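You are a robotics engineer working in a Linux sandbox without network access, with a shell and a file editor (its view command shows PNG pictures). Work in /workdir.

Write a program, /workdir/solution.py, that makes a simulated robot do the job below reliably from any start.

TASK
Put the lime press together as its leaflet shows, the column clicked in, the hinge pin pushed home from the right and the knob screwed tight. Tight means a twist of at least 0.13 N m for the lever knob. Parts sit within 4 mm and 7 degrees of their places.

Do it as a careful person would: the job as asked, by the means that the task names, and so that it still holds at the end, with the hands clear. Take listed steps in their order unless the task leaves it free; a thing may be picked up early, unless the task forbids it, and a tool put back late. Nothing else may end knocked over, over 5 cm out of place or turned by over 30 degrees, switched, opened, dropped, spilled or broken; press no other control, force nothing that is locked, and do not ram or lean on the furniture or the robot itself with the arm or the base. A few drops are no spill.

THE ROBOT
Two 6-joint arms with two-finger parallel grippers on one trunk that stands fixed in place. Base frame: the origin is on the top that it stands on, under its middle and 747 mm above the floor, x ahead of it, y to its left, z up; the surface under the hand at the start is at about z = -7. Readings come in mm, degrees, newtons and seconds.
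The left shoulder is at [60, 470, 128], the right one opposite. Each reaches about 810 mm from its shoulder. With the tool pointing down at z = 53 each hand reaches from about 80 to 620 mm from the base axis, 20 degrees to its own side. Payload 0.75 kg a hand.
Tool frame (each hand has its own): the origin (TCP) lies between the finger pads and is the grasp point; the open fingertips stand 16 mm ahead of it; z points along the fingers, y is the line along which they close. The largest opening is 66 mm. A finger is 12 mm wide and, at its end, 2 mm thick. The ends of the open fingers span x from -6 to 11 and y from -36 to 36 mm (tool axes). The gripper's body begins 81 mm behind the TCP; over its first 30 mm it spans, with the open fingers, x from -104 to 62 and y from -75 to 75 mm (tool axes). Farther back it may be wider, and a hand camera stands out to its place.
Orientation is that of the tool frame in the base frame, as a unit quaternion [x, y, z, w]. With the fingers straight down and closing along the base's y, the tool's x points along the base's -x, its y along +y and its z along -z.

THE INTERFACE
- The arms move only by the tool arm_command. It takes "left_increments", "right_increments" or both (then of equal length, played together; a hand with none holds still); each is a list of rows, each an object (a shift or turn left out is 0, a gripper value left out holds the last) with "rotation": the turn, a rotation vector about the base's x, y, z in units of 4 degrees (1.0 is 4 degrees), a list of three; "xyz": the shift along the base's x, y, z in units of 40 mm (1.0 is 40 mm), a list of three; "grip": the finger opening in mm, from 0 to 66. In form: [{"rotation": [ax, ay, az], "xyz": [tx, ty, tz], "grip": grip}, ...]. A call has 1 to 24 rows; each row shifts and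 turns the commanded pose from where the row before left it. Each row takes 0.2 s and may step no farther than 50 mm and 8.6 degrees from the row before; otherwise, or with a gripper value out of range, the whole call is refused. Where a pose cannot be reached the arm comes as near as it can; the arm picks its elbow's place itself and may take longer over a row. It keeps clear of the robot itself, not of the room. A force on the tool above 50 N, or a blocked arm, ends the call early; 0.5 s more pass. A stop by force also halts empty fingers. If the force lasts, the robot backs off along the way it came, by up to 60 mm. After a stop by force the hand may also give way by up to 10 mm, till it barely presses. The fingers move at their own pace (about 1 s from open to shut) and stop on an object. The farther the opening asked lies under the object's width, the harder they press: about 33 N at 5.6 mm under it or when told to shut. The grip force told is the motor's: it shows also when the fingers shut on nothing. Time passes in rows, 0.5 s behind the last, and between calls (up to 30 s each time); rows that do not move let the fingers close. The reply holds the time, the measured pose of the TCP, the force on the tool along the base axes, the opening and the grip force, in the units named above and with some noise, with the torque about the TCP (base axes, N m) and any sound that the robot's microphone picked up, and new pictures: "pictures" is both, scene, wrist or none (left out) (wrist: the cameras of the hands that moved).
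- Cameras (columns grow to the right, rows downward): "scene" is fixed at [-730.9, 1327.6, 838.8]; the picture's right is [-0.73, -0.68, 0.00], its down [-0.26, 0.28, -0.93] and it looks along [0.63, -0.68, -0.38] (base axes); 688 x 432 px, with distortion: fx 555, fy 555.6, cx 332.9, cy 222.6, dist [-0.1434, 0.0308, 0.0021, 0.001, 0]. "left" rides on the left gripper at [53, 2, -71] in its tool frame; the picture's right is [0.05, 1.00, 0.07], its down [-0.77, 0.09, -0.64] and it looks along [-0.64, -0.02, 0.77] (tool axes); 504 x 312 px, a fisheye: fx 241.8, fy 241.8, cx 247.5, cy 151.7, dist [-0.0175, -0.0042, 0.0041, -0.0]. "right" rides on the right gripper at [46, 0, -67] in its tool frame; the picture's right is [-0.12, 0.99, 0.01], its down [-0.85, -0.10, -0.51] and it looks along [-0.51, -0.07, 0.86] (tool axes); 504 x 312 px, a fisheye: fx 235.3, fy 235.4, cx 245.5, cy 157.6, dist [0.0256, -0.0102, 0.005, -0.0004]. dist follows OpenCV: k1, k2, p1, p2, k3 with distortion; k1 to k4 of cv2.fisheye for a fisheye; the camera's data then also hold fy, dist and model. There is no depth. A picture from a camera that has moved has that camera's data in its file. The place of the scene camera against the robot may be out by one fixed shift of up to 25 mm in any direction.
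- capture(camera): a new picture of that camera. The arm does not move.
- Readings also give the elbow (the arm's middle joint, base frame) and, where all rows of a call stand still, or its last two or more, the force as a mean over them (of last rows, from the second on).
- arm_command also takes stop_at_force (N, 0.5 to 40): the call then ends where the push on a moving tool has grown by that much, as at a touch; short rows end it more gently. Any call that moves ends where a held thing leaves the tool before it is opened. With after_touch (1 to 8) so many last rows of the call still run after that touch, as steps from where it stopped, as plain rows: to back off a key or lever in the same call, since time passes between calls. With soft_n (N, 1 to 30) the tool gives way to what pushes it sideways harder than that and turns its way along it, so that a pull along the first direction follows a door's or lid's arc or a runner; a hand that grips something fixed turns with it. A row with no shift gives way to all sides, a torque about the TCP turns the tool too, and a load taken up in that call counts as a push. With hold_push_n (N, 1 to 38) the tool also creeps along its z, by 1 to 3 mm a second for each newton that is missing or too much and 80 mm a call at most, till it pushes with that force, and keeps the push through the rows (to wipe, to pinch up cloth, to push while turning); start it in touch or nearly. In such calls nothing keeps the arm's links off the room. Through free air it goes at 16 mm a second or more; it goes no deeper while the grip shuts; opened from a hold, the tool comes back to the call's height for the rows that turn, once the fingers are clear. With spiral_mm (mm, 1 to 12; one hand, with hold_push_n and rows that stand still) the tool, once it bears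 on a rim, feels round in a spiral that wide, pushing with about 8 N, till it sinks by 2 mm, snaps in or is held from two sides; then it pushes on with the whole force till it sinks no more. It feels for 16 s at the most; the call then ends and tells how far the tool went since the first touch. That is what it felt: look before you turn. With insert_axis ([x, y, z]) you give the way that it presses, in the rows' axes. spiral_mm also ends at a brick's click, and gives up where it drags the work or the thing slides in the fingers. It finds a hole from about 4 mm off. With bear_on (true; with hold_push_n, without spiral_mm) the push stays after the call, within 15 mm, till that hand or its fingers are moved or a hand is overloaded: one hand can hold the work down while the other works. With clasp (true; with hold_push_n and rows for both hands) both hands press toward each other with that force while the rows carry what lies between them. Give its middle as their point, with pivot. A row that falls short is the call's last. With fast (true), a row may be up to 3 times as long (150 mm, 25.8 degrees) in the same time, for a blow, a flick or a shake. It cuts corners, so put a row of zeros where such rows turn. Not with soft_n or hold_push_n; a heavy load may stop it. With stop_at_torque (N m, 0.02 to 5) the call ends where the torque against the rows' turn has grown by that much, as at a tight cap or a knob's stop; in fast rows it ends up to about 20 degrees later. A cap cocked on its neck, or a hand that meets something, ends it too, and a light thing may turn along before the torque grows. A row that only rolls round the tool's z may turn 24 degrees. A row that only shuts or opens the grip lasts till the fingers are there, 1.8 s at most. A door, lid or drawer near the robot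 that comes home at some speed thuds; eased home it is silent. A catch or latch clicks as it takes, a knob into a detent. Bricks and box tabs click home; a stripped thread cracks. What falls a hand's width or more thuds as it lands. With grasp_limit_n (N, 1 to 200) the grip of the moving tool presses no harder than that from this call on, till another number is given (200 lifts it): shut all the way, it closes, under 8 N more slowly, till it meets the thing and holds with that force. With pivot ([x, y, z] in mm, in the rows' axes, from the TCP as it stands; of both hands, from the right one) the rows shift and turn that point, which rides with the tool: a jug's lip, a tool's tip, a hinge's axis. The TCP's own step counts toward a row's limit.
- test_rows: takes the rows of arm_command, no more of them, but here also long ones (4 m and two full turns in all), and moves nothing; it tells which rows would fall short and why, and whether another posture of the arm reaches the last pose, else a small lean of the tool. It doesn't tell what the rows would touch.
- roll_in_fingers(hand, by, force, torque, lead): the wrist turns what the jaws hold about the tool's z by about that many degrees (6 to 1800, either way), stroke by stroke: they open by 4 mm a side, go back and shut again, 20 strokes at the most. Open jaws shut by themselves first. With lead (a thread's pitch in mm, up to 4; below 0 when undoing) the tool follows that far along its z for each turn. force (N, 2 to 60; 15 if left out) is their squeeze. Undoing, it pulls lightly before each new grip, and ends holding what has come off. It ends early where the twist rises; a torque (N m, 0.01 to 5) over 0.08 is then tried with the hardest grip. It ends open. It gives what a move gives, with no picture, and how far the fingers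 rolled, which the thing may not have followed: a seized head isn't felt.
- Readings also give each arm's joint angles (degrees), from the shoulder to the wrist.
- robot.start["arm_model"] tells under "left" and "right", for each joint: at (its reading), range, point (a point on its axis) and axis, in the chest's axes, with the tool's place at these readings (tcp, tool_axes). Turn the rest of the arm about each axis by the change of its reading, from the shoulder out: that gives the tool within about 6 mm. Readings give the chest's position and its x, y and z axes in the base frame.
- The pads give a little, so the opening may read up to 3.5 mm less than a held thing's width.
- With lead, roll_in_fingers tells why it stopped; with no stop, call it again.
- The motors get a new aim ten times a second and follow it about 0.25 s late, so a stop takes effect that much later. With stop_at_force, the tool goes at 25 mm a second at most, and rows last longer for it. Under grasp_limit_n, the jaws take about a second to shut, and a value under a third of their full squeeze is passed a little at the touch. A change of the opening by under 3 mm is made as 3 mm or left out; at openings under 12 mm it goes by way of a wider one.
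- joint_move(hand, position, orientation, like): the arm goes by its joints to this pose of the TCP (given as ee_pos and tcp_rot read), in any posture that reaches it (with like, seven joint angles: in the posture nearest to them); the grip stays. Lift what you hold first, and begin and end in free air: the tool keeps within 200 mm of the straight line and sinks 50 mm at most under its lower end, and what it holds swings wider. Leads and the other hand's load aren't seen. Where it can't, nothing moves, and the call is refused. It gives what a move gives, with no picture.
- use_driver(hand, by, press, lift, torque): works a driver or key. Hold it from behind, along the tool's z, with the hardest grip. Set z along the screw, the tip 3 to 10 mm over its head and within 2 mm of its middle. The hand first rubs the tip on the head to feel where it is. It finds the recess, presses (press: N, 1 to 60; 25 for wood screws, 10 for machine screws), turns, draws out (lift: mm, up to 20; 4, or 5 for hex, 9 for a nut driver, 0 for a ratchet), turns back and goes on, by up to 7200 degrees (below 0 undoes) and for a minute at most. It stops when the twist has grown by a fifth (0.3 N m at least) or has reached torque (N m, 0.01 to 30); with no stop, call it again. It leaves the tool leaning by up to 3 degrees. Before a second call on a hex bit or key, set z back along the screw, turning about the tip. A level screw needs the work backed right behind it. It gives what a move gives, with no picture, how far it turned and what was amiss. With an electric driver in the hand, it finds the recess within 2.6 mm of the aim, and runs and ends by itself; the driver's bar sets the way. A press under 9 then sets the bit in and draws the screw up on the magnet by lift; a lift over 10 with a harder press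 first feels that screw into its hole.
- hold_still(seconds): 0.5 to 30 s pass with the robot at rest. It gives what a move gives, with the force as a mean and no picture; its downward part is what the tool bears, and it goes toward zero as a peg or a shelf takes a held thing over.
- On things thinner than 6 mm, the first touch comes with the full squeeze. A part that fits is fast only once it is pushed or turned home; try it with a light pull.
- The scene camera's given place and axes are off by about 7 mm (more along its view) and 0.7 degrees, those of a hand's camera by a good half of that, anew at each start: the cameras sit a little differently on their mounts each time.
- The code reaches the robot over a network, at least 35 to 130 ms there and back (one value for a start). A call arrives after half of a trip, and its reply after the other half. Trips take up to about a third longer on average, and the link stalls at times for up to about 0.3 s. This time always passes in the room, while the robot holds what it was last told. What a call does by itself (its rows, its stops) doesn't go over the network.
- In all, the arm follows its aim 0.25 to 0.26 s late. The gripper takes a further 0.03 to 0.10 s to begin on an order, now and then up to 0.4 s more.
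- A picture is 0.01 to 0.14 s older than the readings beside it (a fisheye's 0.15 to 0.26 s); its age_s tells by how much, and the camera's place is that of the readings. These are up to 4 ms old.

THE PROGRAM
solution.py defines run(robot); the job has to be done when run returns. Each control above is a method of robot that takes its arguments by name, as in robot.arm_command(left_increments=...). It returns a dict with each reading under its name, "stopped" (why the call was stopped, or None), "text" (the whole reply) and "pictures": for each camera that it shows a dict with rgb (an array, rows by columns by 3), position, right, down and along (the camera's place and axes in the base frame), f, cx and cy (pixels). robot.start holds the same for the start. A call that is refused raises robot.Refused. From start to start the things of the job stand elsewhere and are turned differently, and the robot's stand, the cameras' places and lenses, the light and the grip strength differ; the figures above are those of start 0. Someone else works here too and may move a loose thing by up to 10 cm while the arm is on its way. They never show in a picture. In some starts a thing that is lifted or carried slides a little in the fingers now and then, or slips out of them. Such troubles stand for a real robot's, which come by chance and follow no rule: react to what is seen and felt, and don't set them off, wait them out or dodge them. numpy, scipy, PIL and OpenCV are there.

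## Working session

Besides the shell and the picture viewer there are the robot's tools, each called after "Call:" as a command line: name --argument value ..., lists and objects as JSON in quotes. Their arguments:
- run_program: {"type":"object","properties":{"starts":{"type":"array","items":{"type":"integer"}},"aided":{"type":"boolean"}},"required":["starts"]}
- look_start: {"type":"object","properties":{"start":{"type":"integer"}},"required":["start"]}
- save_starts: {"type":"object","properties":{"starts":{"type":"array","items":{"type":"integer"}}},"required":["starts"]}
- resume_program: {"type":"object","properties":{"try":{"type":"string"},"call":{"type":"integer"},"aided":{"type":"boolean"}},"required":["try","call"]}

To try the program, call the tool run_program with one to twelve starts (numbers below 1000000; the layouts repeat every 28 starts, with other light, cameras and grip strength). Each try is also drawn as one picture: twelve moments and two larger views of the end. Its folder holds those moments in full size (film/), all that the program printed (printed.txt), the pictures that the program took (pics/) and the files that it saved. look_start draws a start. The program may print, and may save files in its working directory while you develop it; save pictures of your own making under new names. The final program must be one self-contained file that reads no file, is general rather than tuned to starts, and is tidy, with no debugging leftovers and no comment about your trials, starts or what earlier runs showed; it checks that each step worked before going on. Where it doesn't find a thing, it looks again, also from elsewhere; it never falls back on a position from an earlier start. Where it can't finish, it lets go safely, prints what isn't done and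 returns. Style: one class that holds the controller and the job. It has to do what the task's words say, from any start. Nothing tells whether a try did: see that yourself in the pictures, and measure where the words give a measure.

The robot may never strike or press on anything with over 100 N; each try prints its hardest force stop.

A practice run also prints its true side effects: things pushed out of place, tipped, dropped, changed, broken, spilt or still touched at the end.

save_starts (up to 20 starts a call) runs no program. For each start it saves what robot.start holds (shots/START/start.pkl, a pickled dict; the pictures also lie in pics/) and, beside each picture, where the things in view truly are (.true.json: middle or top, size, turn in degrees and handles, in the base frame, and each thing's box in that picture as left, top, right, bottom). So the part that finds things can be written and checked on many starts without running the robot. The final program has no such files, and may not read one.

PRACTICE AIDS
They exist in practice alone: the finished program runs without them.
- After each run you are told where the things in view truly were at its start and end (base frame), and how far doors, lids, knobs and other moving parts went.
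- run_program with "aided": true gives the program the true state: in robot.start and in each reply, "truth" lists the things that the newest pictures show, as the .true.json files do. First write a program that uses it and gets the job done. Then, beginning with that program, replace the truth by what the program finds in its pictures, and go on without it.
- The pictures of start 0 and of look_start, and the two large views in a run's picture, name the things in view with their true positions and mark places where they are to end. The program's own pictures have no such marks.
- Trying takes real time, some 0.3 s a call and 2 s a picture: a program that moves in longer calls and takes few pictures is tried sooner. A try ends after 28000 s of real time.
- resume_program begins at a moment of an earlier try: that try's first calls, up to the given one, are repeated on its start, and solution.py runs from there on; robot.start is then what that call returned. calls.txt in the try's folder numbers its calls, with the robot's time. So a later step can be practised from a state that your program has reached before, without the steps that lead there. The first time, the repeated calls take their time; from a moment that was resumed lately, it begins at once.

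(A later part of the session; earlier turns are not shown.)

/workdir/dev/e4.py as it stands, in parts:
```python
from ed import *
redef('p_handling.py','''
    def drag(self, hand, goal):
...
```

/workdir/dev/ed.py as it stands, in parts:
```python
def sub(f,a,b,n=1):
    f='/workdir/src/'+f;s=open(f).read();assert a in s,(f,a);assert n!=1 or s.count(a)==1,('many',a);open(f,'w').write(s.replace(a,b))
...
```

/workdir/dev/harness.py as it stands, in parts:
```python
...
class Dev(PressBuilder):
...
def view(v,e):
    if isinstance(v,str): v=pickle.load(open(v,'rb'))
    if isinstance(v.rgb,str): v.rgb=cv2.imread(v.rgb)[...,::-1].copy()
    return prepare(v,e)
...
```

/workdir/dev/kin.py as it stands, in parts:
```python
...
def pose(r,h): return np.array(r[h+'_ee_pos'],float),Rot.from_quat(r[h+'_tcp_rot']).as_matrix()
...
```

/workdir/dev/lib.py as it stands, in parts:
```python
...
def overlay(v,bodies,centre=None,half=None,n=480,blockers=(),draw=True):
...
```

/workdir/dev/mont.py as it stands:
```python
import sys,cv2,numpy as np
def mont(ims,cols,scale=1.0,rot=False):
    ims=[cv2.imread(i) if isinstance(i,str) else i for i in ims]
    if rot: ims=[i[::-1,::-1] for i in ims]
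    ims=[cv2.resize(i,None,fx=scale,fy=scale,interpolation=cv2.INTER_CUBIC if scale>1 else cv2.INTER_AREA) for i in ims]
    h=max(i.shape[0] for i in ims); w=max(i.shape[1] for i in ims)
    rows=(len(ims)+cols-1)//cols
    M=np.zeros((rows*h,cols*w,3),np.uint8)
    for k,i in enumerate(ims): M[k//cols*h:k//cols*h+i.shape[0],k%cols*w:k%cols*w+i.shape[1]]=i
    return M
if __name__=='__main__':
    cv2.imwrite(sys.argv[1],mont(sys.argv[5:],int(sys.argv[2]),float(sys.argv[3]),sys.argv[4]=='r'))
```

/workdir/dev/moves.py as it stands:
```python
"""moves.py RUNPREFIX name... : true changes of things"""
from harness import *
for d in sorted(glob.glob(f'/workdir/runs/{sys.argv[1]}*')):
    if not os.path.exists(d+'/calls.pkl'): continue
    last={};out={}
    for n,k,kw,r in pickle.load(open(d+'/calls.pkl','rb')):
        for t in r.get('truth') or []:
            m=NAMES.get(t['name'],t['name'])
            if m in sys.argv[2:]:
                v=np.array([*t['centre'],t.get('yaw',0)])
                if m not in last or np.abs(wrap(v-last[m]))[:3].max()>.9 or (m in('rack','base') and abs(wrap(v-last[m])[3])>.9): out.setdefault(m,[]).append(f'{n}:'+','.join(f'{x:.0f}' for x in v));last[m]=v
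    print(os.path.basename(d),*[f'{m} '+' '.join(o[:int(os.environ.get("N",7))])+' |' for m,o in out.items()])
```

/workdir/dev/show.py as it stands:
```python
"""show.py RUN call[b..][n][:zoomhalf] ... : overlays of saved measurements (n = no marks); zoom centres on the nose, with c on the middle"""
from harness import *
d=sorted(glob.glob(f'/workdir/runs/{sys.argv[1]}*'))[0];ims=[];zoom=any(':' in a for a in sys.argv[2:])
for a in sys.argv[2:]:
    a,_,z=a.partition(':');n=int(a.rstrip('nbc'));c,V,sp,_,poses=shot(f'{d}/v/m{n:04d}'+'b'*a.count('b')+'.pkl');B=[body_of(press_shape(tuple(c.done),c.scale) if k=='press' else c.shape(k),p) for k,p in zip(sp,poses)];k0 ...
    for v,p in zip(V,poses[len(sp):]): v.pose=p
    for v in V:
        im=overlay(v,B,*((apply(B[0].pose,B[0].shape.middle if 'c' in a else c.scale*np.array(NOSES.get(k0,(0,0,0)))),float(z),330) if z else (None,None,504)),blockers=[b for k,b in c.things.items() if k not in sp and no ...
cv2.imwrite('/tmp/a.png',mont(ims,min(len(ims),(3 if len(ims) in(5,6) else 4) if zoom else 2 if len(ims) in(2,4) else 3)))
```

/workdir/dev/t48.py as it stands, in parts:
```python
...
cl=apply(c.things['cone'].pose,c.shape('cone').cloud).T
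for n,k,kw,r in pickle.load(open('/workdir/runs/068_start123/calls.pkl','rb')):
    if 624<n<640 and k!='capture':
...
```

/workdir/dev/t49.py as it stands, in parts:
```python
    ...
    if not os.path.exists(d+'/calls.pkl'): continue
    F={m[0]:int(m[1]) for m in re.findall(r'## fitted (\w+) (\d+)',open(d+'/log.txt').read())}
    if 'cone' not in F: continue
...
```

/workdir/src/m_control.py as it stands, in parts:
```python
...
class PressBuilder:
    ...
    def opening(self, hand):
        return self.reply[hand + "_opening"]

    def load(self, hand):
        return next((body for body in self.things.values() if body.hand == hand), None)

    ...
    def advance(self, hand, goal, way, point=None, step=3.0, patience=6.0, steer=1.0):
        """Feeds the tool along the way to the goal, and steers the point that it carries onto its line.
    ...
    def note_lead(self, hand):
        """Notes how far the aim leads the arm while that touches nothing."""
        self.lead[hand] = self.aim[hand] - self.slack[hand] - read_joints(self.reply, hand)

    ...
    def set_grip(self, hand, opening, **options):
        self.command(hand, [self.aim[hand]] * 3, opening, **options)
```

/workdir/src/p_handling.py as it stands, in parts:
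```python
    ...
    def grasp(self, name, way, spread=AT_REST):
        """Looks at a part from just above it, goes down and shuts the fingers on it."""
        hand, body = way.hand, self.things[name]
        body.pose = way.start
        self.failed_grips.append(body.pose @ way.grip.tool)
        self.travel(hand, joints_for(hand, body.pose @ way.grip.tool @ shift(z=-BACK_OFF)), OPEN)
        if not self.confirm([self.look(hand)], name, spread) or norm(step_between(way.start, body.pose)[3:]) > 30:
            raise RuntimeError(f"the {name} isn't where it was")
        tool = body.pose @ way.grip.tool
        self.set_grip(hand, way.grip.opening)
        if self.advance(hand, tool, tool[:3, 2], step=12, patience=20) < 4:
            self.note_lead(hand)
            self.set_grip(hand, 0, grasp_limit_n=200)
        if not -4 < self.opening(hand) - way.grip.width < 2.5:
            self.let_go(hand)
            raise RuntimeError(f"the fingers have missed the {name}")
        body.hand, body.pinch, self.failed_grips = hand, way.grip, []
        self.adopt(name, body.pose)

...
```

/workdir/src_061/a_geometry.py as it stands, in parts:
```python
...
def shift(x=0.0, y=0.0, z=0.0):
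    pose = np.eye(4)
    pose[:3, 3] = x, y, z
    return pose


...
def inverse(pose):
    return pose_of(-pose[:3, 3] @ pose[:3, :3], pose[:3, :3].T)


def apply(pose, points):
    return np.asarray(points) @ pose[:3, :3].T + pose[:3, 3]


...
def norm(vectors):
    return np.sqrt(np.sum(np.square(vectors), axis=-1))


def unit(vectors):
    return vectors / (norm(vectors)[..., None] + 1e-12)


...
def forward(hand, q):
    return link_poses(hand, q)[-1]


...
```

```bash
cd /workdir/dev; cat > t50.py <<'E'
from harness import *
import re
for d in sorted(glob.glob('/workdir/runs/06[2-9]_*')+glob.glob('/workdir/runs/07*')):
    if not os.path.exists(d+'/calls.pkl'): continue
    L=open(d+'/log.txt').read().split('\n')
    C=None
    for i,l in enumerate(L):
        if '# grasp pin' in l:
            n=int(l.split()[0])
            if not os.path.exists(f'{d}/state_{n}.pkl'): continue
            c=Dev(None,f'{d}/state_{n}.pkl')
            loc=inverse(c.things['rack'].pose)@c.things['pin'].pose
            if abs(loc[0,3])>100 or abs(loc[1,3])>75: continue
            C=C or {m:r for m,k,kw,r in pickle.load(open(d+'/calls.pkl','rb'))}
            g=[x for x in L[i:i+7] if ' grip ' in x]
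            if not g: continue
            m=int(g[0].split()[0]);o=float(g[0].split()[2])
            after=L[L.index(g[0])+1];adv=L[L.index(g[0])-1]
            print(d[-12:],l.split(' ',4)[4][:44].replace('  ',' ').replace('. ',' '),(loc[:3,3]/c.scale).round(0),f's{c.scale:.2f} o{o/c.scale:.1f}',re.sub(' +',' ',adv.split('adv')[1].split('r')[0]),re.sub(' +',' ',after.split('pin')[-1]),'Fz',C[m][l.split()[4]+'_force'][2],C[m+2][l.split()[4]+'_force'][2])
E
python t50.py
```

```text
/062_start86 left c1.8 [ -5  0 19  0 180  0.] [90. 57. 12.] s1.02 o16.5  -0.7 n6 [ 1.3 -0.4 0.6]   s0.77/54 [-0.4 0.2 -0.2 0.1 -0.3 0.2] Fz 2.9 -3.6
/062_start88 left c1.6 [ -5  0 20  0 180  0.] [-27.  -6.  13.] s1.03 o16.6  0.0 n5 [-0.2 -0.2 -0.1]   s0.72/46 [-0.7 0.9 1.1 0.1 1.3 -0.2] Fz 5.6 -3.1
/062_start95 left c2.0 [ -4  0 19  0 180  0.] [-30.  -2.  11.] s1.00 o16.4  0.8 n5 [ 0. 0.3 -0.8]   s0.60/54 [-0.1 -1.5 -0.2 0.5 -3.9 -0.2] Fz 2.1 -3.5
/064_start94 right c3.2 [ -8  0 19  0 160  0.] [-26.  15.  12.] s0.93 o16.4  1.3 n16 [ 0. -0.2 -1.5]   s0.73/41 [-0.9 -5. -0.2 0.1 -1.8 0.4] Fz 13.2 -3.3
066_start102 left c1.1 [ -5  0 20  0 180  0.] [27. 27. 12.] s1.04 o16.6  -0.2 n5 [ 1.4 -1.4 0.3]   s0.70/46 [-0.5 2.3 0.3 -0.4 -1.2 -0.1] Fz 2.9 -3.2
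066_start103 left c8.5 [ 21  0  21 -180  0   [ 15. -12.  12.] s1.07 o4.7  3.5 n7 [-0.8 0.7 -3.4]   s0.59/19 [-0.8 1.2 4.7 -0.1 -9.3 0.5] Fz 8.3 -4.5
066_start104 left c2.7 [ -4  0 19  0 180  0.] [-10. -47.  11.] s0.98 o16.9  0.2 n6 [ 0.9 0.2 -0.3]   s0.66/41 [-0.9 0. -0.8 0.1 2.1 0.4] Fz 7.3 -4.0
067_start109 left c6.8 [ 26  0 21  0 180  0.] [59. 14. 12.] s1.06 o4.7  0.7 n5 [ 0.7 0.4 -0.7]   s0.67/74 [-0.5 -1. -3. 0.1 -6.2 0.6] Fz 1.4 -2.7
067_start110 left c10.7 [ 24  -0  20 -177  0   [-38. -45.  12.] s1.02 o4.7  1.1 n10 [-1.2 -0.3 -1.2]   s0.66/12 [ 0.5 -0.3 -0.2 0. -2.4 -0.5] Fz 11.2 -3.9
067_start114 left c1.8 [ -5  0 19  0 180  0.] [90. 57. 13.] s1.02 o16.5  0.0 n5 [ 0.6 -0. -0. ]   s0.76/50 [ 0.1 -0.6 -0.3 -0. -0.4 -0.2] Fz 1.9 -3.3
067_start116 left c1.6 [ -5  0 20  0 180  0.] [-27.  -6.  12.] s1.03 o16.7  -1.7 n6 [-0.5 -1.3 1.6]   s0.71/51 [-0.6 -0.5 -0.1 -0.2 -0.2 0.2] Fz -0.5 -3.9
068_start112 left c13.8 [ 10  2  20 -127 127   [ 17. -24.  11.] s1.04 o45.0  0.3 n6 [ 0.6 -0. -0.7]   s0.56/77 [ 0.3 0.1 -0.2 -0.3 -1.8 0.5] Fz 1.4 -3.2
068_start114 left c1.8 [ -5  0 19  0 180  0.] [90. 57. 12.] s1.02 o16.5  -0.6 n5 [ 1.6 -1.4 0.6]   s0.75/53 [-0.2 -1.6 -0.3 0.2 -0.2 0.2] Fz 1.2 -3.6
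068_start122 right c3.0 [ -8  0 19  0 160  0.] [-27.  15.  11.] s0.93 o16.6  1.0 n6 [-0.5 -1.7 -1.8]   s0.65/35 [-1. -1.8 0.3 0.1 -0.4 -0.1] Fz 2.1 -3.4
068_start123 left c1.8 [ -4  0 19  0 180  0.] [-30.  -3.  10.] s1.00 o16.7  0.5 n5 [ 0.2 0.3 -0.4]   s0.68/55 [ 1.3 -0.7 -1.7 -0.2 -5.3 -0. ] Fz 4.5 -4.0
070_start130 left c1.0 [ -5  0 20  0 180  0.] [82. 42. 13.] s1.05 o16.5  0.8 n5 [ 0.5 0. -0.8]   s0.76/49 [-0.1 0.1 -0.8 -0.1 -0.8 0.2] Fz 1.9 -3.2
070_start131 left c13.6 [ 10 -2 21 127 127 -0.] [ 14. -11.  11.] s1.07 o45.1  -0.4 n5 [-0.2 -0.3 0.4]   s0.67/72 [ 0.5 0.1 -0.9 0.1 -0. -0.1] Fz 3.0 -3.6
070_start132 left c2.3 [ -4  0 19  0 180  0.] [-10. -47.  11.] s0.98 o19.5  -0.2 n6 [-0.3 0.6 0.2]   s0.62/59 [-1.8 0.2 0.9 -0.2 8.4 -0.2] Fz 1.2 -5.3
070_start137 left c6.9 [ 26  0 21  0 180  0.] [59. 15. 12.] s1.06 o4.8  -0.5 n5 [-0. 0.6 0.4]   s0.68/60 [ 0.2 -0.3 -0.4 -0. 0.5 -0.3] Fz 2.7 -3.9
070_start138 left c10.1 [ 20  0  20 -180  0   [-39. -45.  11.] s1.02 o4.6  0.6 n7 [-0.4 0.4 -0.9]   s0.61/19 [ 0.5 1.5 -0.4 -0.2 -1.2 -0.3] Fz 2.6 -3.4
```

```bash
cd /workdir/dev; python show.py 070_start132 791cn:25 802cn:25 802c:25
```

```text
(no output)
```

View /tmp/a.png

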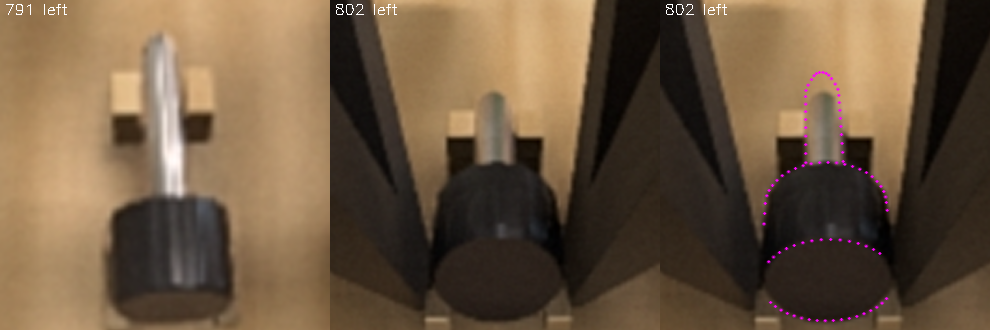

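```bash
cd /workdir/dev; cat > t51.py <<'E'
from harness import *
import re,collections
R=collections.defaultdict(list)
for d in sorted(glob.glob('/workdir/runs/06[2-9]_*')+glob.glob('/workdir/runs/07*')):
    if not os.path.exists(d+'/log.txt'): continue
    L=open(d+'/log.txt').read().split('\n')
    s=[float(l.split()[1]) for l in L if l.startswith('scale')]
    if not s: continue
    s=pickle.load(open(d+'/state_survey.pkl','rb'))['scale']
    for i,l in enumerate(L):
        if '# grasp' in l:
            name=l.split()[3]
            g=[x for x in L[i:i+7] if ' grip ' in x]
            if not g: continue
            o=float(g[0].split()[2])
            w=min({p[1] for p in PINCHES[name]},key=lambda w:abs(w*s-1-o))
            R[name,w].append((round(o-w*s,1),d[-12:]+':'+l.split()[0]))
for k,v in sorted(R.items()):
    v.sort();print(k,len(v),v[0],np.median([x for x,_ in v]).round(1),v[-3:])
E
python t51.py
```

```text
('base', 35) 39 (np.float64(0.6), '070_start133:123') 1.0 [(np.float64(1.2), '/062_start84:91'), (np.float64(1.2), '067_start112:55'), (np.float64(1.2), '068_start112:55')]
('base', 40.9) 38 (np.float64(0.8), '067_start113:85') 1.1 [(np.float64(1.3), '066_start101:55'), (np.float64(1.3), '067_start116:55'), (np.float64(1.3), '068_start121:114')]
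('column', 14) 57 (np.float64(-1.0), '/066_start96:264') -0.7 [(np.float64(-0.5), '070_start138:158'), (np.float64(-0.5), '070_start138:303'), (np.float64(-0.5), '070_start139:653')]
('column', 20) 4 (np.float64(-0.7), '/062_start89:110') -0.6 [(np.float64(-0.7), '067_start109:54'), (np.float64(-0.5), '067_start117:110'), (np.float64(-0.5), '070_start137:54')]
('cone', 36.4) 66 (np.float64(-1.4), '067_start117:524') -1.0 [(np.float64(-0.6), '068_start112:380'), (np.float64(-0.5), '070_start131:624'), (np.float64(-0.4), '/062_start95:360')]
('cup', 51) 59 (np.float64(-2.4), '/066_start97:231') -1.1 [(np.float64(-0.4), '/066_start99:190'), (np.float64(-0.4), '067_start115:194'), (np.float64(-0.2), '068_start123:177')]
('funnel', 1.9) 37 (np.float64(-1.9), '066_start106:366') -0.5 [(np.float64(0.2), '066_start103:378'), (np.float64(0.2), '068_start112:320'), (np.float64(0.3), '/062_start91:333')]
('funnel', 9.4) 1 (np.float64(-4.3), '066_start103:493') -4.3 [(np.float64(-4.3), '066_start103:493')]
('funnel', 58.8) 22 (np.float64(-2.6), '/066_start98:272') -1.2 [(np.float64(-0.7), '066_start102:383'), (np.float64(-0.5), '067_start116:360'), (np.float64(-0.3), '/062_start88:332')]
('head', 18) 61 (np.float64(-0.7), '067_start114:684') -0.4 [(np.float64(-0.2), '070_start138:763'), (np.float64(-0.2), '070_start139:1065'), (np.float64(-0.1), '066_start101:547')]
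('head', 55.2) 2 (np.float64(-1.8), '068_start127:763') -1.7 [(np.float64(-1.8), '068_start127:763'), (np.float64(-1.6), '/066_start99:554')]
('holder', 9) 4 (np.float64(-0.6), '/062_start94:209') 0.1 [(np.float64(-0.0), '068_start122:248'), (np.float64(0.2), '070_start138:419'), (np.float64(0.4), '067_start110:309')]
('holder', 29.5) 57 (np.float64(-0.8), '067_start117:254') -0.2 [(np.float64(0.1), '067_start110:339'), (np.float64(0.1), '070_start131:302'), (np.float64(0.1), '070_start131:333')]
('holder', 35.2) 9 (np.float64(-0.0), '067_start109:177') 0.4 [(np.float64(0.5), '070_start131:453'), (np.float64(0.6), '068_start129:274'), (np.float64(0.7), '/062_start86:312')]
('knob', 31.2) 77 (np.float64(-1.1), '068_start126:855') -0.5 [(np.float64(-0.0), '067_start114:1043'), (np.float64(0.0), '068_start112:1068'), (np.float64(0.0), '070_start131:1168')]
('lever', 14.8) 9 (np.float64(-0.4), '070_start130:619') -0.2 [(np.float64(-0.1), '066_start103:837'), (np.float64(-0.1), '067_start116:750'), (np.float64(-0.1), '067_start116:783')]
('lever', 16.5) 54 (np.float64(-1.9), '068_start129:741') -1.6 [(np.float64(-1.2), '066_start106:676'), (np.float64(-1.2), '068_start114:818'), (np.float64(0.9), '068_start128:785')]
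('pin', 5.8) 6 (np.float64(-1.3), '070_start139:475') -1.2 [(np.float64(-1.2), '070_start138:936'), (np.float64(-1.1), '067_start110:1096'), (np.float64(-1.1), '070_start137:682')]
('pin', 17.6) 68 (np.float64(-1.4), '068_start112:916') -1.1 [(np.float64(-0.8), '068_start126:730'), (np.float64(-0.7), '066_start104:938'), (np.float64(1.9), '070_start132:788')]
('pin', 45.7) 2 (np.float64(-0.7), '068_start112:884') -0.6 [(np.float64(-0.7), '068_start112:884'), (np.float64(-0.6), '070_start131:1008')]
('spring', 30.8) 58 (np.float64(-1.4), '066_start103:664') -0.8 [(np.float64(-0.4), '/062_start93:489'), (np.float64(-0.3), '/066_start98:431'), (np.float64(-0.3), '067_start110:815')]
```

```bash
cd /workdir/dev; grep -n "def overlay" -A22 lib.py; cat > t52.py <<'E'
from harness import *
best=[]
for d in sorted(glob.glob('/workdir/runs/070_*')):
    c=Dev(None,d+'/state_survey.pkl');R=c.things['rack'].pose;p=apply(R,c.scale*np.array([-10,-54,12]))
    for f in glob.glob(d+'/v/[0-9]*.pkl'):
        v=pickle.load(open(f,'rb'));P=forward(v.hand,v.joints+c.errors[ERROR_SLOT[v.hand]][:6])@v.mount
        l=apply(inverse(P),p)
        if l[2]>0 and norm(l[:2])/l[2]<0.6: best.append((norm(l)+120*abs(unit(P[:3,3]-p)[2]),d,f))
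best.sort();ims=[]
for s,d,f in best[:8]:
    c=Dev(None,d+'/state_survey.pkl');R=c.things['rack'].pose;p=apply(R,c.scale*np.array([-10,-50,12]));v=view(f,c.errors)
    ims.append(overlay(v,[c.things['rack']],p,30,330,draw=False));print(s,f)
cv2.imwrite('/tmp/a.png',mont(ims,4))
E
python t52.py
```

```text
18:def overlay(v,bodies,centre=None,half=None,n=480,blockers=(),draw=True):
19-    if centre is None: x0=y0=0;k=n/504;size=(n,int(312*k))
20-    else:
21-        c=project(v,np.array(centre,float));h=half*v.lens.focal[0]/norm(centre-v.pose[:3,3]);x0,y0=c-h;k=n/(2*h);size=(n,n)
22-    im=cv2.warpAffine(np.ascontiguousarray(v.rgb[...,::-1]),np.array([[k,0,-k*x0],[0,k,-k*y0]]),size,flags=cv2.INTER_CUBIC)
23-    for i,b in enumerate(bodies if draw else []):
24-        e=visible_edges(v,b,[*bodies,*blockers])
25-        for s in (e.spots-[x0,y0])*k: cv2.circle(im,(int(s[0]*16),int(s[1]*16)),14,[(255,0,255),(0,0,255),(255,255,0),(0,255,255),(255,80,0)][i%5],-1,cv2.LINE_AA,4)
26-    return np.ascontiguousarray(im[::-1,::-1])
27-def plane(v,F,xr,yr,k=6,grid=10):
28-    x=np.arange(xr[0],xr[1],1/k);y=np.arange(yr[1],yr[0],-1/k);W=apply(F,np.stack(np.broadcast_arrays(x[None],y[:,None],0),-1))
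29-    im=sample(np.ascontiguousarray(v.rgb[...,::-1]),project(v,W),cv2.INTER_CUBIC)
30-    for gx in range(int(np.ceil(xr[0]/grid))*grid,xr[1],grid):
31-        cv2.putText(im,str(gx),(int((gx-xr[0])*k)-6,10),0,.35,(255,255,255))
32-        for gy in range(int(np.ceil(yr[0]/grid))*grid,yr[1],grid):
33-            cv2.drawMarker(im,(int((gx-xr[0])*k),int((yr[1]-gy)*k)),(255,0,255),0,4)
34-            cv2.putText(im,str(gy),(0,int((yr[1]-gy)*k)+3),0,.35,(255,255,255))
35-    return im
36-import json
37-def from_pics(d,start):
38-    st=pickle.load(open(f'/workdir/shots/{start}/start.pkl','rb'));S=[]
39-    for f in sorted(glob.glob(d+'/pics/*.json'))[3:]:
40-        p=json.load(open(f));h=f.split('_')[-1][:-5]
239.39651233115302 /workdir/runs/070_start135/v/349.pkl
239.5621250381052 /workdir/runs/070_start138/v/951.pkl
240.0615171398834 /workdir/runs/070_start135/v/339.pkl
242.93256098447102 /workdir/runs/070_start132/v/802.pkl
243.53220942861566 /workdir/runs/070_start139/v/474.pkl
244.75610254948361 /workdir/runs/070_start139/v/421.pkl
252.7819611969324 /workdir/runs/070_start138/v/939.pkl
253.91499290667446 /workdir/runs/070_start131/v/1021.pkl
```

View /tmp/a.png

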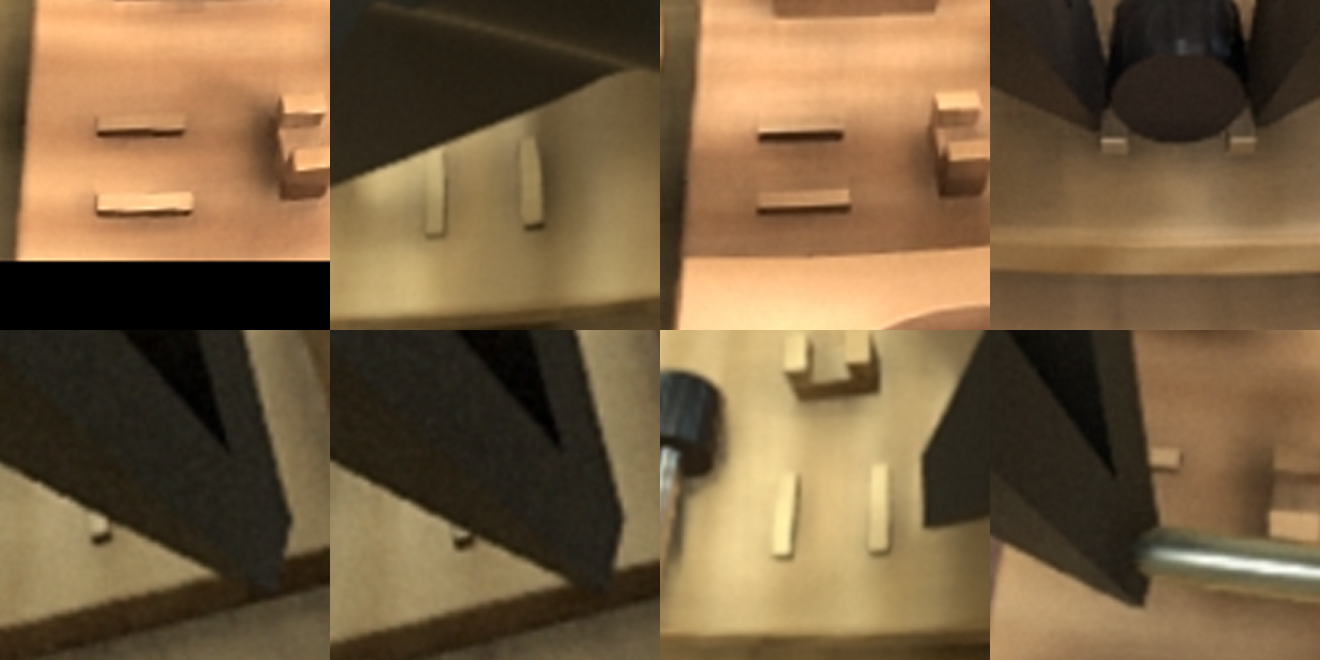

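```bash
cd /workdir/dev; cat ed.py rest.py; python - <<'E'
from ed import *
sub('p_handling.py','''        tool = body.pose @ way.grip.tool
        self.set_grip(hand, way.grip.opening)
        if self.advance(hand, tool, tool[:3, 2], step=12, patience=20) < 4:
            self.note_lead(hand)
            self.set_grip(hand, 0, grasp_limit_n=200)
        if not -4 < self.opening(hand) - way.grip.width < 2.5:
''','''        # Fingertips that reach too deep catch the pin's cradle, which is hardly wider than the pin's head.
        tool, widest = body.pose @ way.grip.tool, way.grip.width + 2.5 * (name != "pin")
        for rise, approach in ((0, tool[:3, 2]), (2, UP), (4, UP)):
            self.set_grip(hand, way.grip.opening)
            if self.advance(hand, shift(z=rise) @ tool, approach, step=12, patience=20) > 4:
                break
            self.note_lead(hand)
            self.set_grip(hand, 0, grasp_limit_n=200)
            if self.opening(hand) < widest or name != "pin":
                break
        if not way.grip.width - 4 < self.opening(hand) < widest:
''')
E
echo "070_start132/state_pin_787.pkl" > arg; cp rest.py ../solution.py
```

```text
def sub(f,a,b,n=1):
    f='/workdir/src/'+f;s=open(f).read();assert a in s,(f,a);assert n!=1 or s.count(a)==1,('many',a);open(f,'w').write(s.replace(a,b))
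def between(f,a,b,new):
    f='/workdir/src/'+f;s=open(f).read();i=s.index(a);j=s.index(b,i+1) if b else len(s);open(f,'w').write(s[:i]+new+s[j:])
def redef(f,new):
    """replace the def whose name starts new"""
    import re
    new=new.strip('\n');head=re.search(r'^( *)def (\w+)\(',new,re.M);ind=head.group(1)
    f='/workdir/src/'+f;L=open(f).read().split('\n');i=next(k for k,l in enumerate(L) if l.startswith(head.group(0)))
    j=next((k for k in range(i+1,len(L)) if L[k].strip() and len(L[k])-len(L[k].lstrip())<=len(ind)),len(L))
    while not L[j-1].strip(): j-=1
    open(f,'w').write('\n'.join(L[:i]+new.split('\n')+L[j:]))
import sys; sys.path.insert(0,'/workdir/dev')
from harness import *
def run(robot):
    c=begin(robot)
    def f():
        for n in SEATS:
            if n not in c.done: c.persist(n,c.fit_part,n)
        c.clear_hands()
    guarded(c,f)
```

Call:
resume_program --try "070_start132" --call 787 --aided true

```text
start 132: the program ran to its end; ended at 1489 s after 400 calls; force stops 0; side effects: press knob is still touched; picture: runs/071_start132/film.png
truly, at the start (base frame, mm): lime press base middle [415.0, -71.0, 42.0], turned -95.0 degrees; steel juice cup middle [149.0, 55.0, 24.0], turned -110.0 degrees; funnel holder middle [387.0, -261.0, 13.0], turned -94.0 degrees; press funnel middle [322.0, 202.0, 19.0], turned -85.0 degrees; strainer cone middle [126.0, -105.0, 17.0], turned 54.0 degrees; return spring middle [306.0, -377.0, 21.0], turned -64.0 degrees; press head middle [466.0, -398.0, 16.0], turned -177.0 degrees; press lever middle [539.0, 57.0, 24.0], turned -95.0 degrees; hinge pin middle [356.0, 123.0, 19.0], turned 85.0 degrees; press column middle [417.0, 120.0, 91.0], turned 85.0 degrees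; lever knob middle [260.0, -132.0, 14.0], turned -128.0 degrees; press parts rack middle [345.0, 87.0, 20.0], turned -95.0 degrees; green clay cup middle [346.0, 354.0, 25.0], turned -124.0 degrees; lime press leaflet middle [628.0, -373.0, 128.0], turned -91.0 degrees; yellow clay cup middle [234.0, 402.0, 25.0], turned -36.0 degrees
truly, at the end (base frame, mm): lime press base middle [276.0, -52.0, 42.0], turned -94.0 degrees; steel juice cup middle [252.0, -50.0, 35.0], turned -131.0 degrees; funnel holder middle [281.0, -52.0, 97.0], turned -94.0 degrees; press funnel middle [252.0, -50.0, 87.0], turned -70.0 degrees; strainer cone middle [251.0, -51.0, 114.0], turned 10.0 degrees; return spring middle [326.0, -56.0, 132.0], turned -49.0 degrees; press head middle [284.0, -53.0, 168.0], turned -94.0 degrees; press lever middle [254.0, -46.0, 208.0], turned -98.0 degrees; hinge pin middle [325.0, -59.0, 209.0], turned -95.0 degrees; press column middle [325.0, -55.0, 137.0], turned 86.0 degrees; lever knob middle [182.0, -36.0, 232.0], turned -109.0 degrees; press parts rack middle [344.0, 88.0, 20.0], turned -95.0 degrees; yellow clay cup middle [234.0, 402.0, 25.0], turned -36.0 degrees; blue clay cup middle [323.0, 478.0, 25.0], turned -147.0 degrees; green clay cup middle [346.0, 354.0, 25.0], turned -124.0 degrees
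```

```bash
cd /workdir/dev; H=100 ./lg 071_start132 780 1200
```

```text
788 # grasp pin left c2.3 [-4 0 19 0 180 0]
791 m1 pin s0.71/57 [.1 0 .5 .1 0 1.7]
798 adv .1 n6 [-.2 -.1 -.1] r0.2 F [0 -1 2]
799 grip 19.2 33.5
802 adv .8 n2 [1.1 0 .8] r0.4 F [1 -2 -3]
803 grip 16.2 32.3
806 m1 pin s0.72/56 [-.6 -1.2 -.4 .2 -.2 .1]
810 m1 pin s0.78/57 [.3 .2 -.4 0 -.6 -.1]
814 adv -1.0 n4 [0 -.9 1] r0.1 F [0 -1 2]
818 adv 6.8 n4 [-.3 2.3 -6.8] r0.6 F [-1 3 11]
824 m1 pin s0.64/61 [.2 0 -.8 0 -.2 -.1]
825 # grasp pin right c2.0 [-4 0 19 0 180 0]
828 m1 pin s0.66/58 [-.6 1.6 -1.7 -.2 -.6 -.6]
834 adv .0 n5 [.5 .5 0] r0.2 F [0 0 2]
835 grip 16.2 32.9
838 m1 pin s0.75/52 [-.6 -.9 .3 .2 -.8 -.1]
842 m1 pin s0.66/51 [-.2 -.3 1 0 2.7 .3]
847 m5 lever s0.57/245 [-2.4 .7 -.2 -1.4 .8 -.4]
850 adv .4 n2 [-.2 .4 -.4] r0.2 F [-4 -6 -4]
858 m10 pin s0.55/91 [.7 0 -.8 0 -1.5 0]
858 m pin s0.56/91 [0 -.1 .1 0 .7 0] lever s0.56/411 [0 0 .1 -.1 -.1 -.1]
858 m pin s0.56/92 [.2 .2 -.4 0 -.2 -.1] lever s0.57/409 [-.1 -.4 -.4 -.2 -.3 .2]
861 adv .1 n3 [.3 .1 .1] r0.3 F [-4 -6 -4]
867 m press s0.55/355 [-1.3 .9 -1.3 .1 -.1 -.1] lever s0.55/255 [-.2 .5 -.1 -1.1 .3 .1] pin s0.57/76 [-.2 -.1 .2 0 .7 .1]
872 adv .7 n5 [.6 .7 -.1] r0.2 F [-1 -3 -1]
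876 m press s0.54/371 [.1 .1 0 0 0 0] lever s0.56/237 [-.1 .1 0 -.1 0 .1] pin s0.63/69 [0 .1 .1 0 -1.4 -.1]
877 grip .0 23.1
885 adv .5 n6 [-.6 -.4 1.1] r0.2 F [-3 8 -1]
885 drive [28.28 1.19 1.7] lever [.5 0 .2]
932 drove 0/6,6 1/9,5 1/11,5 1/-3,5 2/-3,7 2/-3,7 2/-2,10 2/12,11 2/14,11 3/16,13 4/18,14 11/-1,13 13/15,13 b-0
940 m lever s0.61/160 [1.2 .4 -.7 .1 0 -.4]
940 m2 pin s0.66/53 [2.1 -1.6 -1.9 -3.4 0 .2]
943 adv -.3 n3 [.3 .6 .5] r0.3 F [1 3 3]
944 grip 35.9 33.2
949 ## fitted pin 949
949 # grasp knob right c0.6 [0 0 26 0 180 0]
952 m1 knob s0.79/45 [.6 -.3 -1 -.1 -.1 -.2]
958 adv -.3 n5 [1.5 0 .3] r0.3 F [0 0 2]
959 grip 29.7 33.0
962 m1 knob s0.77/47 [.8 .3 -1.6 0 1.6 -.1]
965 m1 knob s0.75/47 [.5 .2 -.7 0 -.7 0]
971 m5 lever s0.51/256 [-1.2 -.3 .6 2.9 -.4 1.2]
974 adv .8 n2 [1.2 -.2 -.8] r0.2 F [2 8 4]
982 m1 knob s0.74/85 [-.2 .1 0 0 -1 0]
982 m knob s0.73/86 [-.1 0 .2 0 -.7 0] lever s0.54/437 [-.3 .4 -.2 0 -.1 -.2]
982 m knob s0.72/86 [0 0 0 0 -.3 0] lever s0.55/439 [.1 .6 .1 -.2 -.3 .6]
992 adv -.2 n10 [.5 -.2 .2] r0.1 F [2 10 4]
996 adv 5.6 n4 [1.1 .6 -5.5] r0.2 F [-2 -5 6]
998 grip 30.2 11.3
1005 m1 knob s0.79/71 [-.4 1.4 1.8 0 0 0]
1008 m1 knob s0.78/71 [-.1 .1 -.1 0 0 0]
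1010 grip 30.5 9.4
1022 stroke [.08 .02 .05 .08 0 .01 .04 .04 .05 .04]
1026 m2 knob s0.78/63 [-.5 -4.7 -.6 0 0 0]
1029 m1 knob s0.77/68 [-.1 -.1 -.2 0 0 0]
1031 grip 30.5 9.1
1043 stroke [.02 -.02 .02 .07 .05 .03 .01 .03 .03 .02]
1047 m1 knob s0.77/66 [-.3 -.4 -.9 0 0 0]
1050 m1 knob s0.78/70 [.3 0 -.2 0 0 0]
1052 grip 31.1 7.4
1064 stroke [.02 .09 0 .02 .05 .02 0 .05 .06 .05]
1068 m1 knob s0.80/66 [-.1 0 -1.1 0 0 0]
1071 m1 knob s0.77/69 [.1 .1 0 0 0 0]
1073 grip 31.1 9.0
1085 stroke [.07 .04 .04 .05 .02 .03 0 .06 .05 .01]
1089 m1 knob s0.80/66 [0 -.9 -1.2 0 0 0]
1092 m1 knob s0.77/70 [0 -.2 0 0 0 0]
1094 grip 31.1 9.4
1106 stroke [.01 .03 .01 .04 .02 0 -.01 .01 .08 .01]
1110 m1 knob s0.78/66 [.1 .1 -1 0 0 0]
1113 m1 knob s0.77/68 [-.1 0 0 0 0 0]
1114 grip 30.8 8.7
1126 stroke [.03 .06 .05 .02 .03 -.01 .04 .01 .06 .06]
1130 m1 knob s0.77/69 [0 1.7 -1 0 0 0]
1133 m1 knob s0.79/69 [.1 0 .1 0 0 0]
1134 grip 30.5 9.1
1141 stroke [-.01 .08 .07 .09 .13]
1145 m2 knob s0.80/66 [-.1 3.9 -.2 0 0 0]
1148 m1 knob s0.77/70 [-.1 -.3 .2 0 0 0]
1150 grip 30.2 19.1
1164 stroke [.21 .17 .19 .2 .16 .2 .2 .21 .21 .12 .12 .09]
1168 m2 knob s0.80/66 [.7 5.1 -.6 0 0 0]
1171 m1 knob s0.78/68 [.3 .1 .1 0 0 0]
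1173 grip 30.2 22.3
1187 stroke [.24 .21 .26 .21 .21 .13 .21 .23 .21 .2 .13 .11]
!! CRASH File "/workdir/dev/harness.py", line 61, in set_grip
 r=super().set_grip(hand,*a,**k);a[0]<1 and say(s.robot.n,'grip',s.opening(hand),s.reply[hand+'_gripper_force']);return r
 File "SRC", line 1405, in set_grip
 self.command(hand, [self.aim[hand]] * 3, opening, **options)
 File "SRC", line 1300, in command
 self.take_reply(self.robot.arm_command(**{hand + "_increments": rows}, **options))
 File "/workdir/dev/harness.py", line 9, in f
 if len(s.log)>=BUDGET[0] or os.path.exists('/workdir/dev/STOP'): raise KeyError('budget')
KeyError: 'budget'
== end call 1187 t 1488.7 cpu 33
```

```bash
cd /workdir/dev; H=70 ./lg 070_start139 0 520; N=30 python moves.py 070_start139 pin rack base
```

```text
scale 1.03 table .36 bas64 hol72 hea64 lea76 rac66 col69 lev64 cup65 fun58 con78 spr55 pin36 kno83
site [241.92 45.88] -88.65 ['cone', 'pin'] 25 28.63
54 # grasp cone right c1.4 [0 0 21 0 165 0]
57 m2 cone s0.74/87 [.4 1.9 -2.4 -.3 -.4 -.3]
63 adv .3 n5 [.1 .2 -.3] r0.4 F [-1 -5 1]
64 grip 36.5 31.9
67 m1 cone s0.69/93 [-1.1 .5 .4 -.2 -.5 .3]
70 m1 cone s0.65/93 [.1 0 0 0 1.7 0]
74 adv -.6 n4 [.2 .1 .6] r0.1 F [0 0 2]
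79 adv 7.2 n5 [-.4 -2.6 -7.2] r1.2 F [-1 1 18]
85 m1 cone s0.74/88 [.6 .9 -.7 -.6 -.7 -.4]
85 !! Trying again, as no hand can move the pin.
95 m1 press s0.75/418 [.1 0 .4 -.1 -.1 -.2]
175 m3NO pin s0.33/24 [.8 -2.8 -2.1 .3 -1.4 -12.6]
236 m3NO pin s0.36/23 [2.7 -4.1 -1 0 .2 -3.2]
242 m3NO pin s0.28/23 [-.3 -1.4 .4 .1 -.3 -2.3]
249 m2NO pin s0.30/43 [0 1.1 0 -.6 -.2 3.1]
249 !! Trying again, as the pin is nowhere to be seen.
259 m1 press s0.74/420 [.1 .5 .2 -.1 -.1 -.1]
286 m3NO pin s0.40/30 [5.6 -2.1 -2.1 -.1 .7 -3.7]
347 m3NO pin s0.35/51 [-.2 .3 0 .3 -.9 -4.8]
354 m3NO pin s0.31/73 [2 -1.5 -1 -.1 -.1 -4.6]
361 m3NO pin s0.35/52 [2.6 4 -2.9 .8 -1.8 -.1]
421 m2 pin s0.51/102 [.4 .1 -1.8 -.9 .1 -.6]
421 # grasp pin left c3.5 [-3 0 19 0 -170 0]
425 m1 pin s0.63/55 [.5 1.1 .5 -.6 .1 -.5]
431 adv 4.2 n5 [-1.8 1 -4.4] r0.9 F [-4 5 18]
435 !! Trying again, as the fingers have missed the pin.
445 m1 press s0.75/422 [-.1 -.3 0 0 -.1 .1]
474 m2 pin s0.55/102 [.1 .9 -.1 -2.6 .4 -.9]
475 # grasp pin left c7.8 [25 0 20 0 180 0]
479 m2 pin s0.52/56 [.2 2.4 -1.2 1.6 -.3 .9]
485 adv .3 n5 [.5 -.7 -.2] r0.3 F [-1 0 3]
486 grip 4.7 31.7
489 m1 pin s0.75/66 [1.1 .4 -.8 .1 3.7 -.1]
493 m1 pin s0.75/66 [-.1 .1 .1 0 -.2 -.1]
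497 adv -.9 n4 [.4 -1 1] r0.5 F [1 -1 3]
502 adv 3.6 n5 [-.6 1.6 -3.9] r0.7 F [-2 0 18]
508 m1 pin s0.73/59 [-.5 .9 .9 .6 0 .6]
509 # grasp base right c1.5 [0 1 68 116 116 -21]
512 m1 base s0.68/265 [.5 .4 -1 -.2 0 .1]
518 adv .8 n5 [-.4 -1.9 -1.2] r0.4 F [1 1 2]
519 grip 43.4 31.8
070_start139 base 5:394,10,44,-158 630:249,-16,44,-9 653:242,-2,44,2 | pin 5:299,330,8,-100 489:297,330,50,-98 493:176,284,52,91 508:172,285,8,91 1228:172,284,49,91 1232:304,47,219,2 1242:287,52,218,2 1253:279,51,218,2 1262:273,51,219,2 1321:251,50,218,2 1338:244,50,218,2 1389:243,50,218,2 1409:243,50,219,2 1426:243,50,218,1 1467:243,49,219,-1 1487:243,50,219,-1 1557:243,50,218,1 | rack 5:340,225,20,-93 442:345,222,20,-94 |
```

```bash
cd /workdir/dev; python show.py 070_start139 421c:50 425c:50 479c:50; grep -h "pin[0-9]" ../runs/*_start111/log.txt ../runs/*_start55/log.txt | head; python - <<'E'
from harness import *
for r in ('070_start139','067_start111'):
    c=Dev(None,f'/workdir/runs/{r}/state_survey.pkl');print(c.things['pin'].pose.round(2),c.truth['pin']['centre'],c.table)
    print({k:v['centre'] for k,v in c.truth.items() if 'cup' in k})
E
```

```text
scale 1.03 table -0.2 bas62 hol71 hea64 lea76 rac63 col66 lev60 cup60 fun52 con76 spr47 pin59 kno83
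[[  0.96  -0.29  -0.03 356.61]
 [  0.29   0.96  -0.02  76.95]
 [  0.04   0.01   1.    -4.55]
 [  0.     0.     0.     1.  ]] [299.0, 330.0, 8.0] 0.36328680096674687
{'cup': [103.0, -45.0, 25.0], 'green clay cup': [293.0, 451.0, 25.0], 'yellow clay cup': [242.0, 578.0, 25.0], 'blue clay cup': [338.0, 621.0, 25.0]}
[[  0.16  -0.99  -0.   305.67]
 [  0.99   0.16   0.02 314.65]
 [ -0.02  -0.     1.     0.14]
 [  0.     0.     0.     1.  ]] [299.0, 329.0, 8.0] -0.20266799219111817
{'cup': [103.0, -45.0, 25.0], 'green clay cup': [293.0, 451.0, 25.0], 'yellow clay cup': [243.0, 577.0, 25.0], 'blue clay cup': [338.0, 621.0, 25.0]}grep: ../runs/*_start55/log.txt: No such file or directory
```

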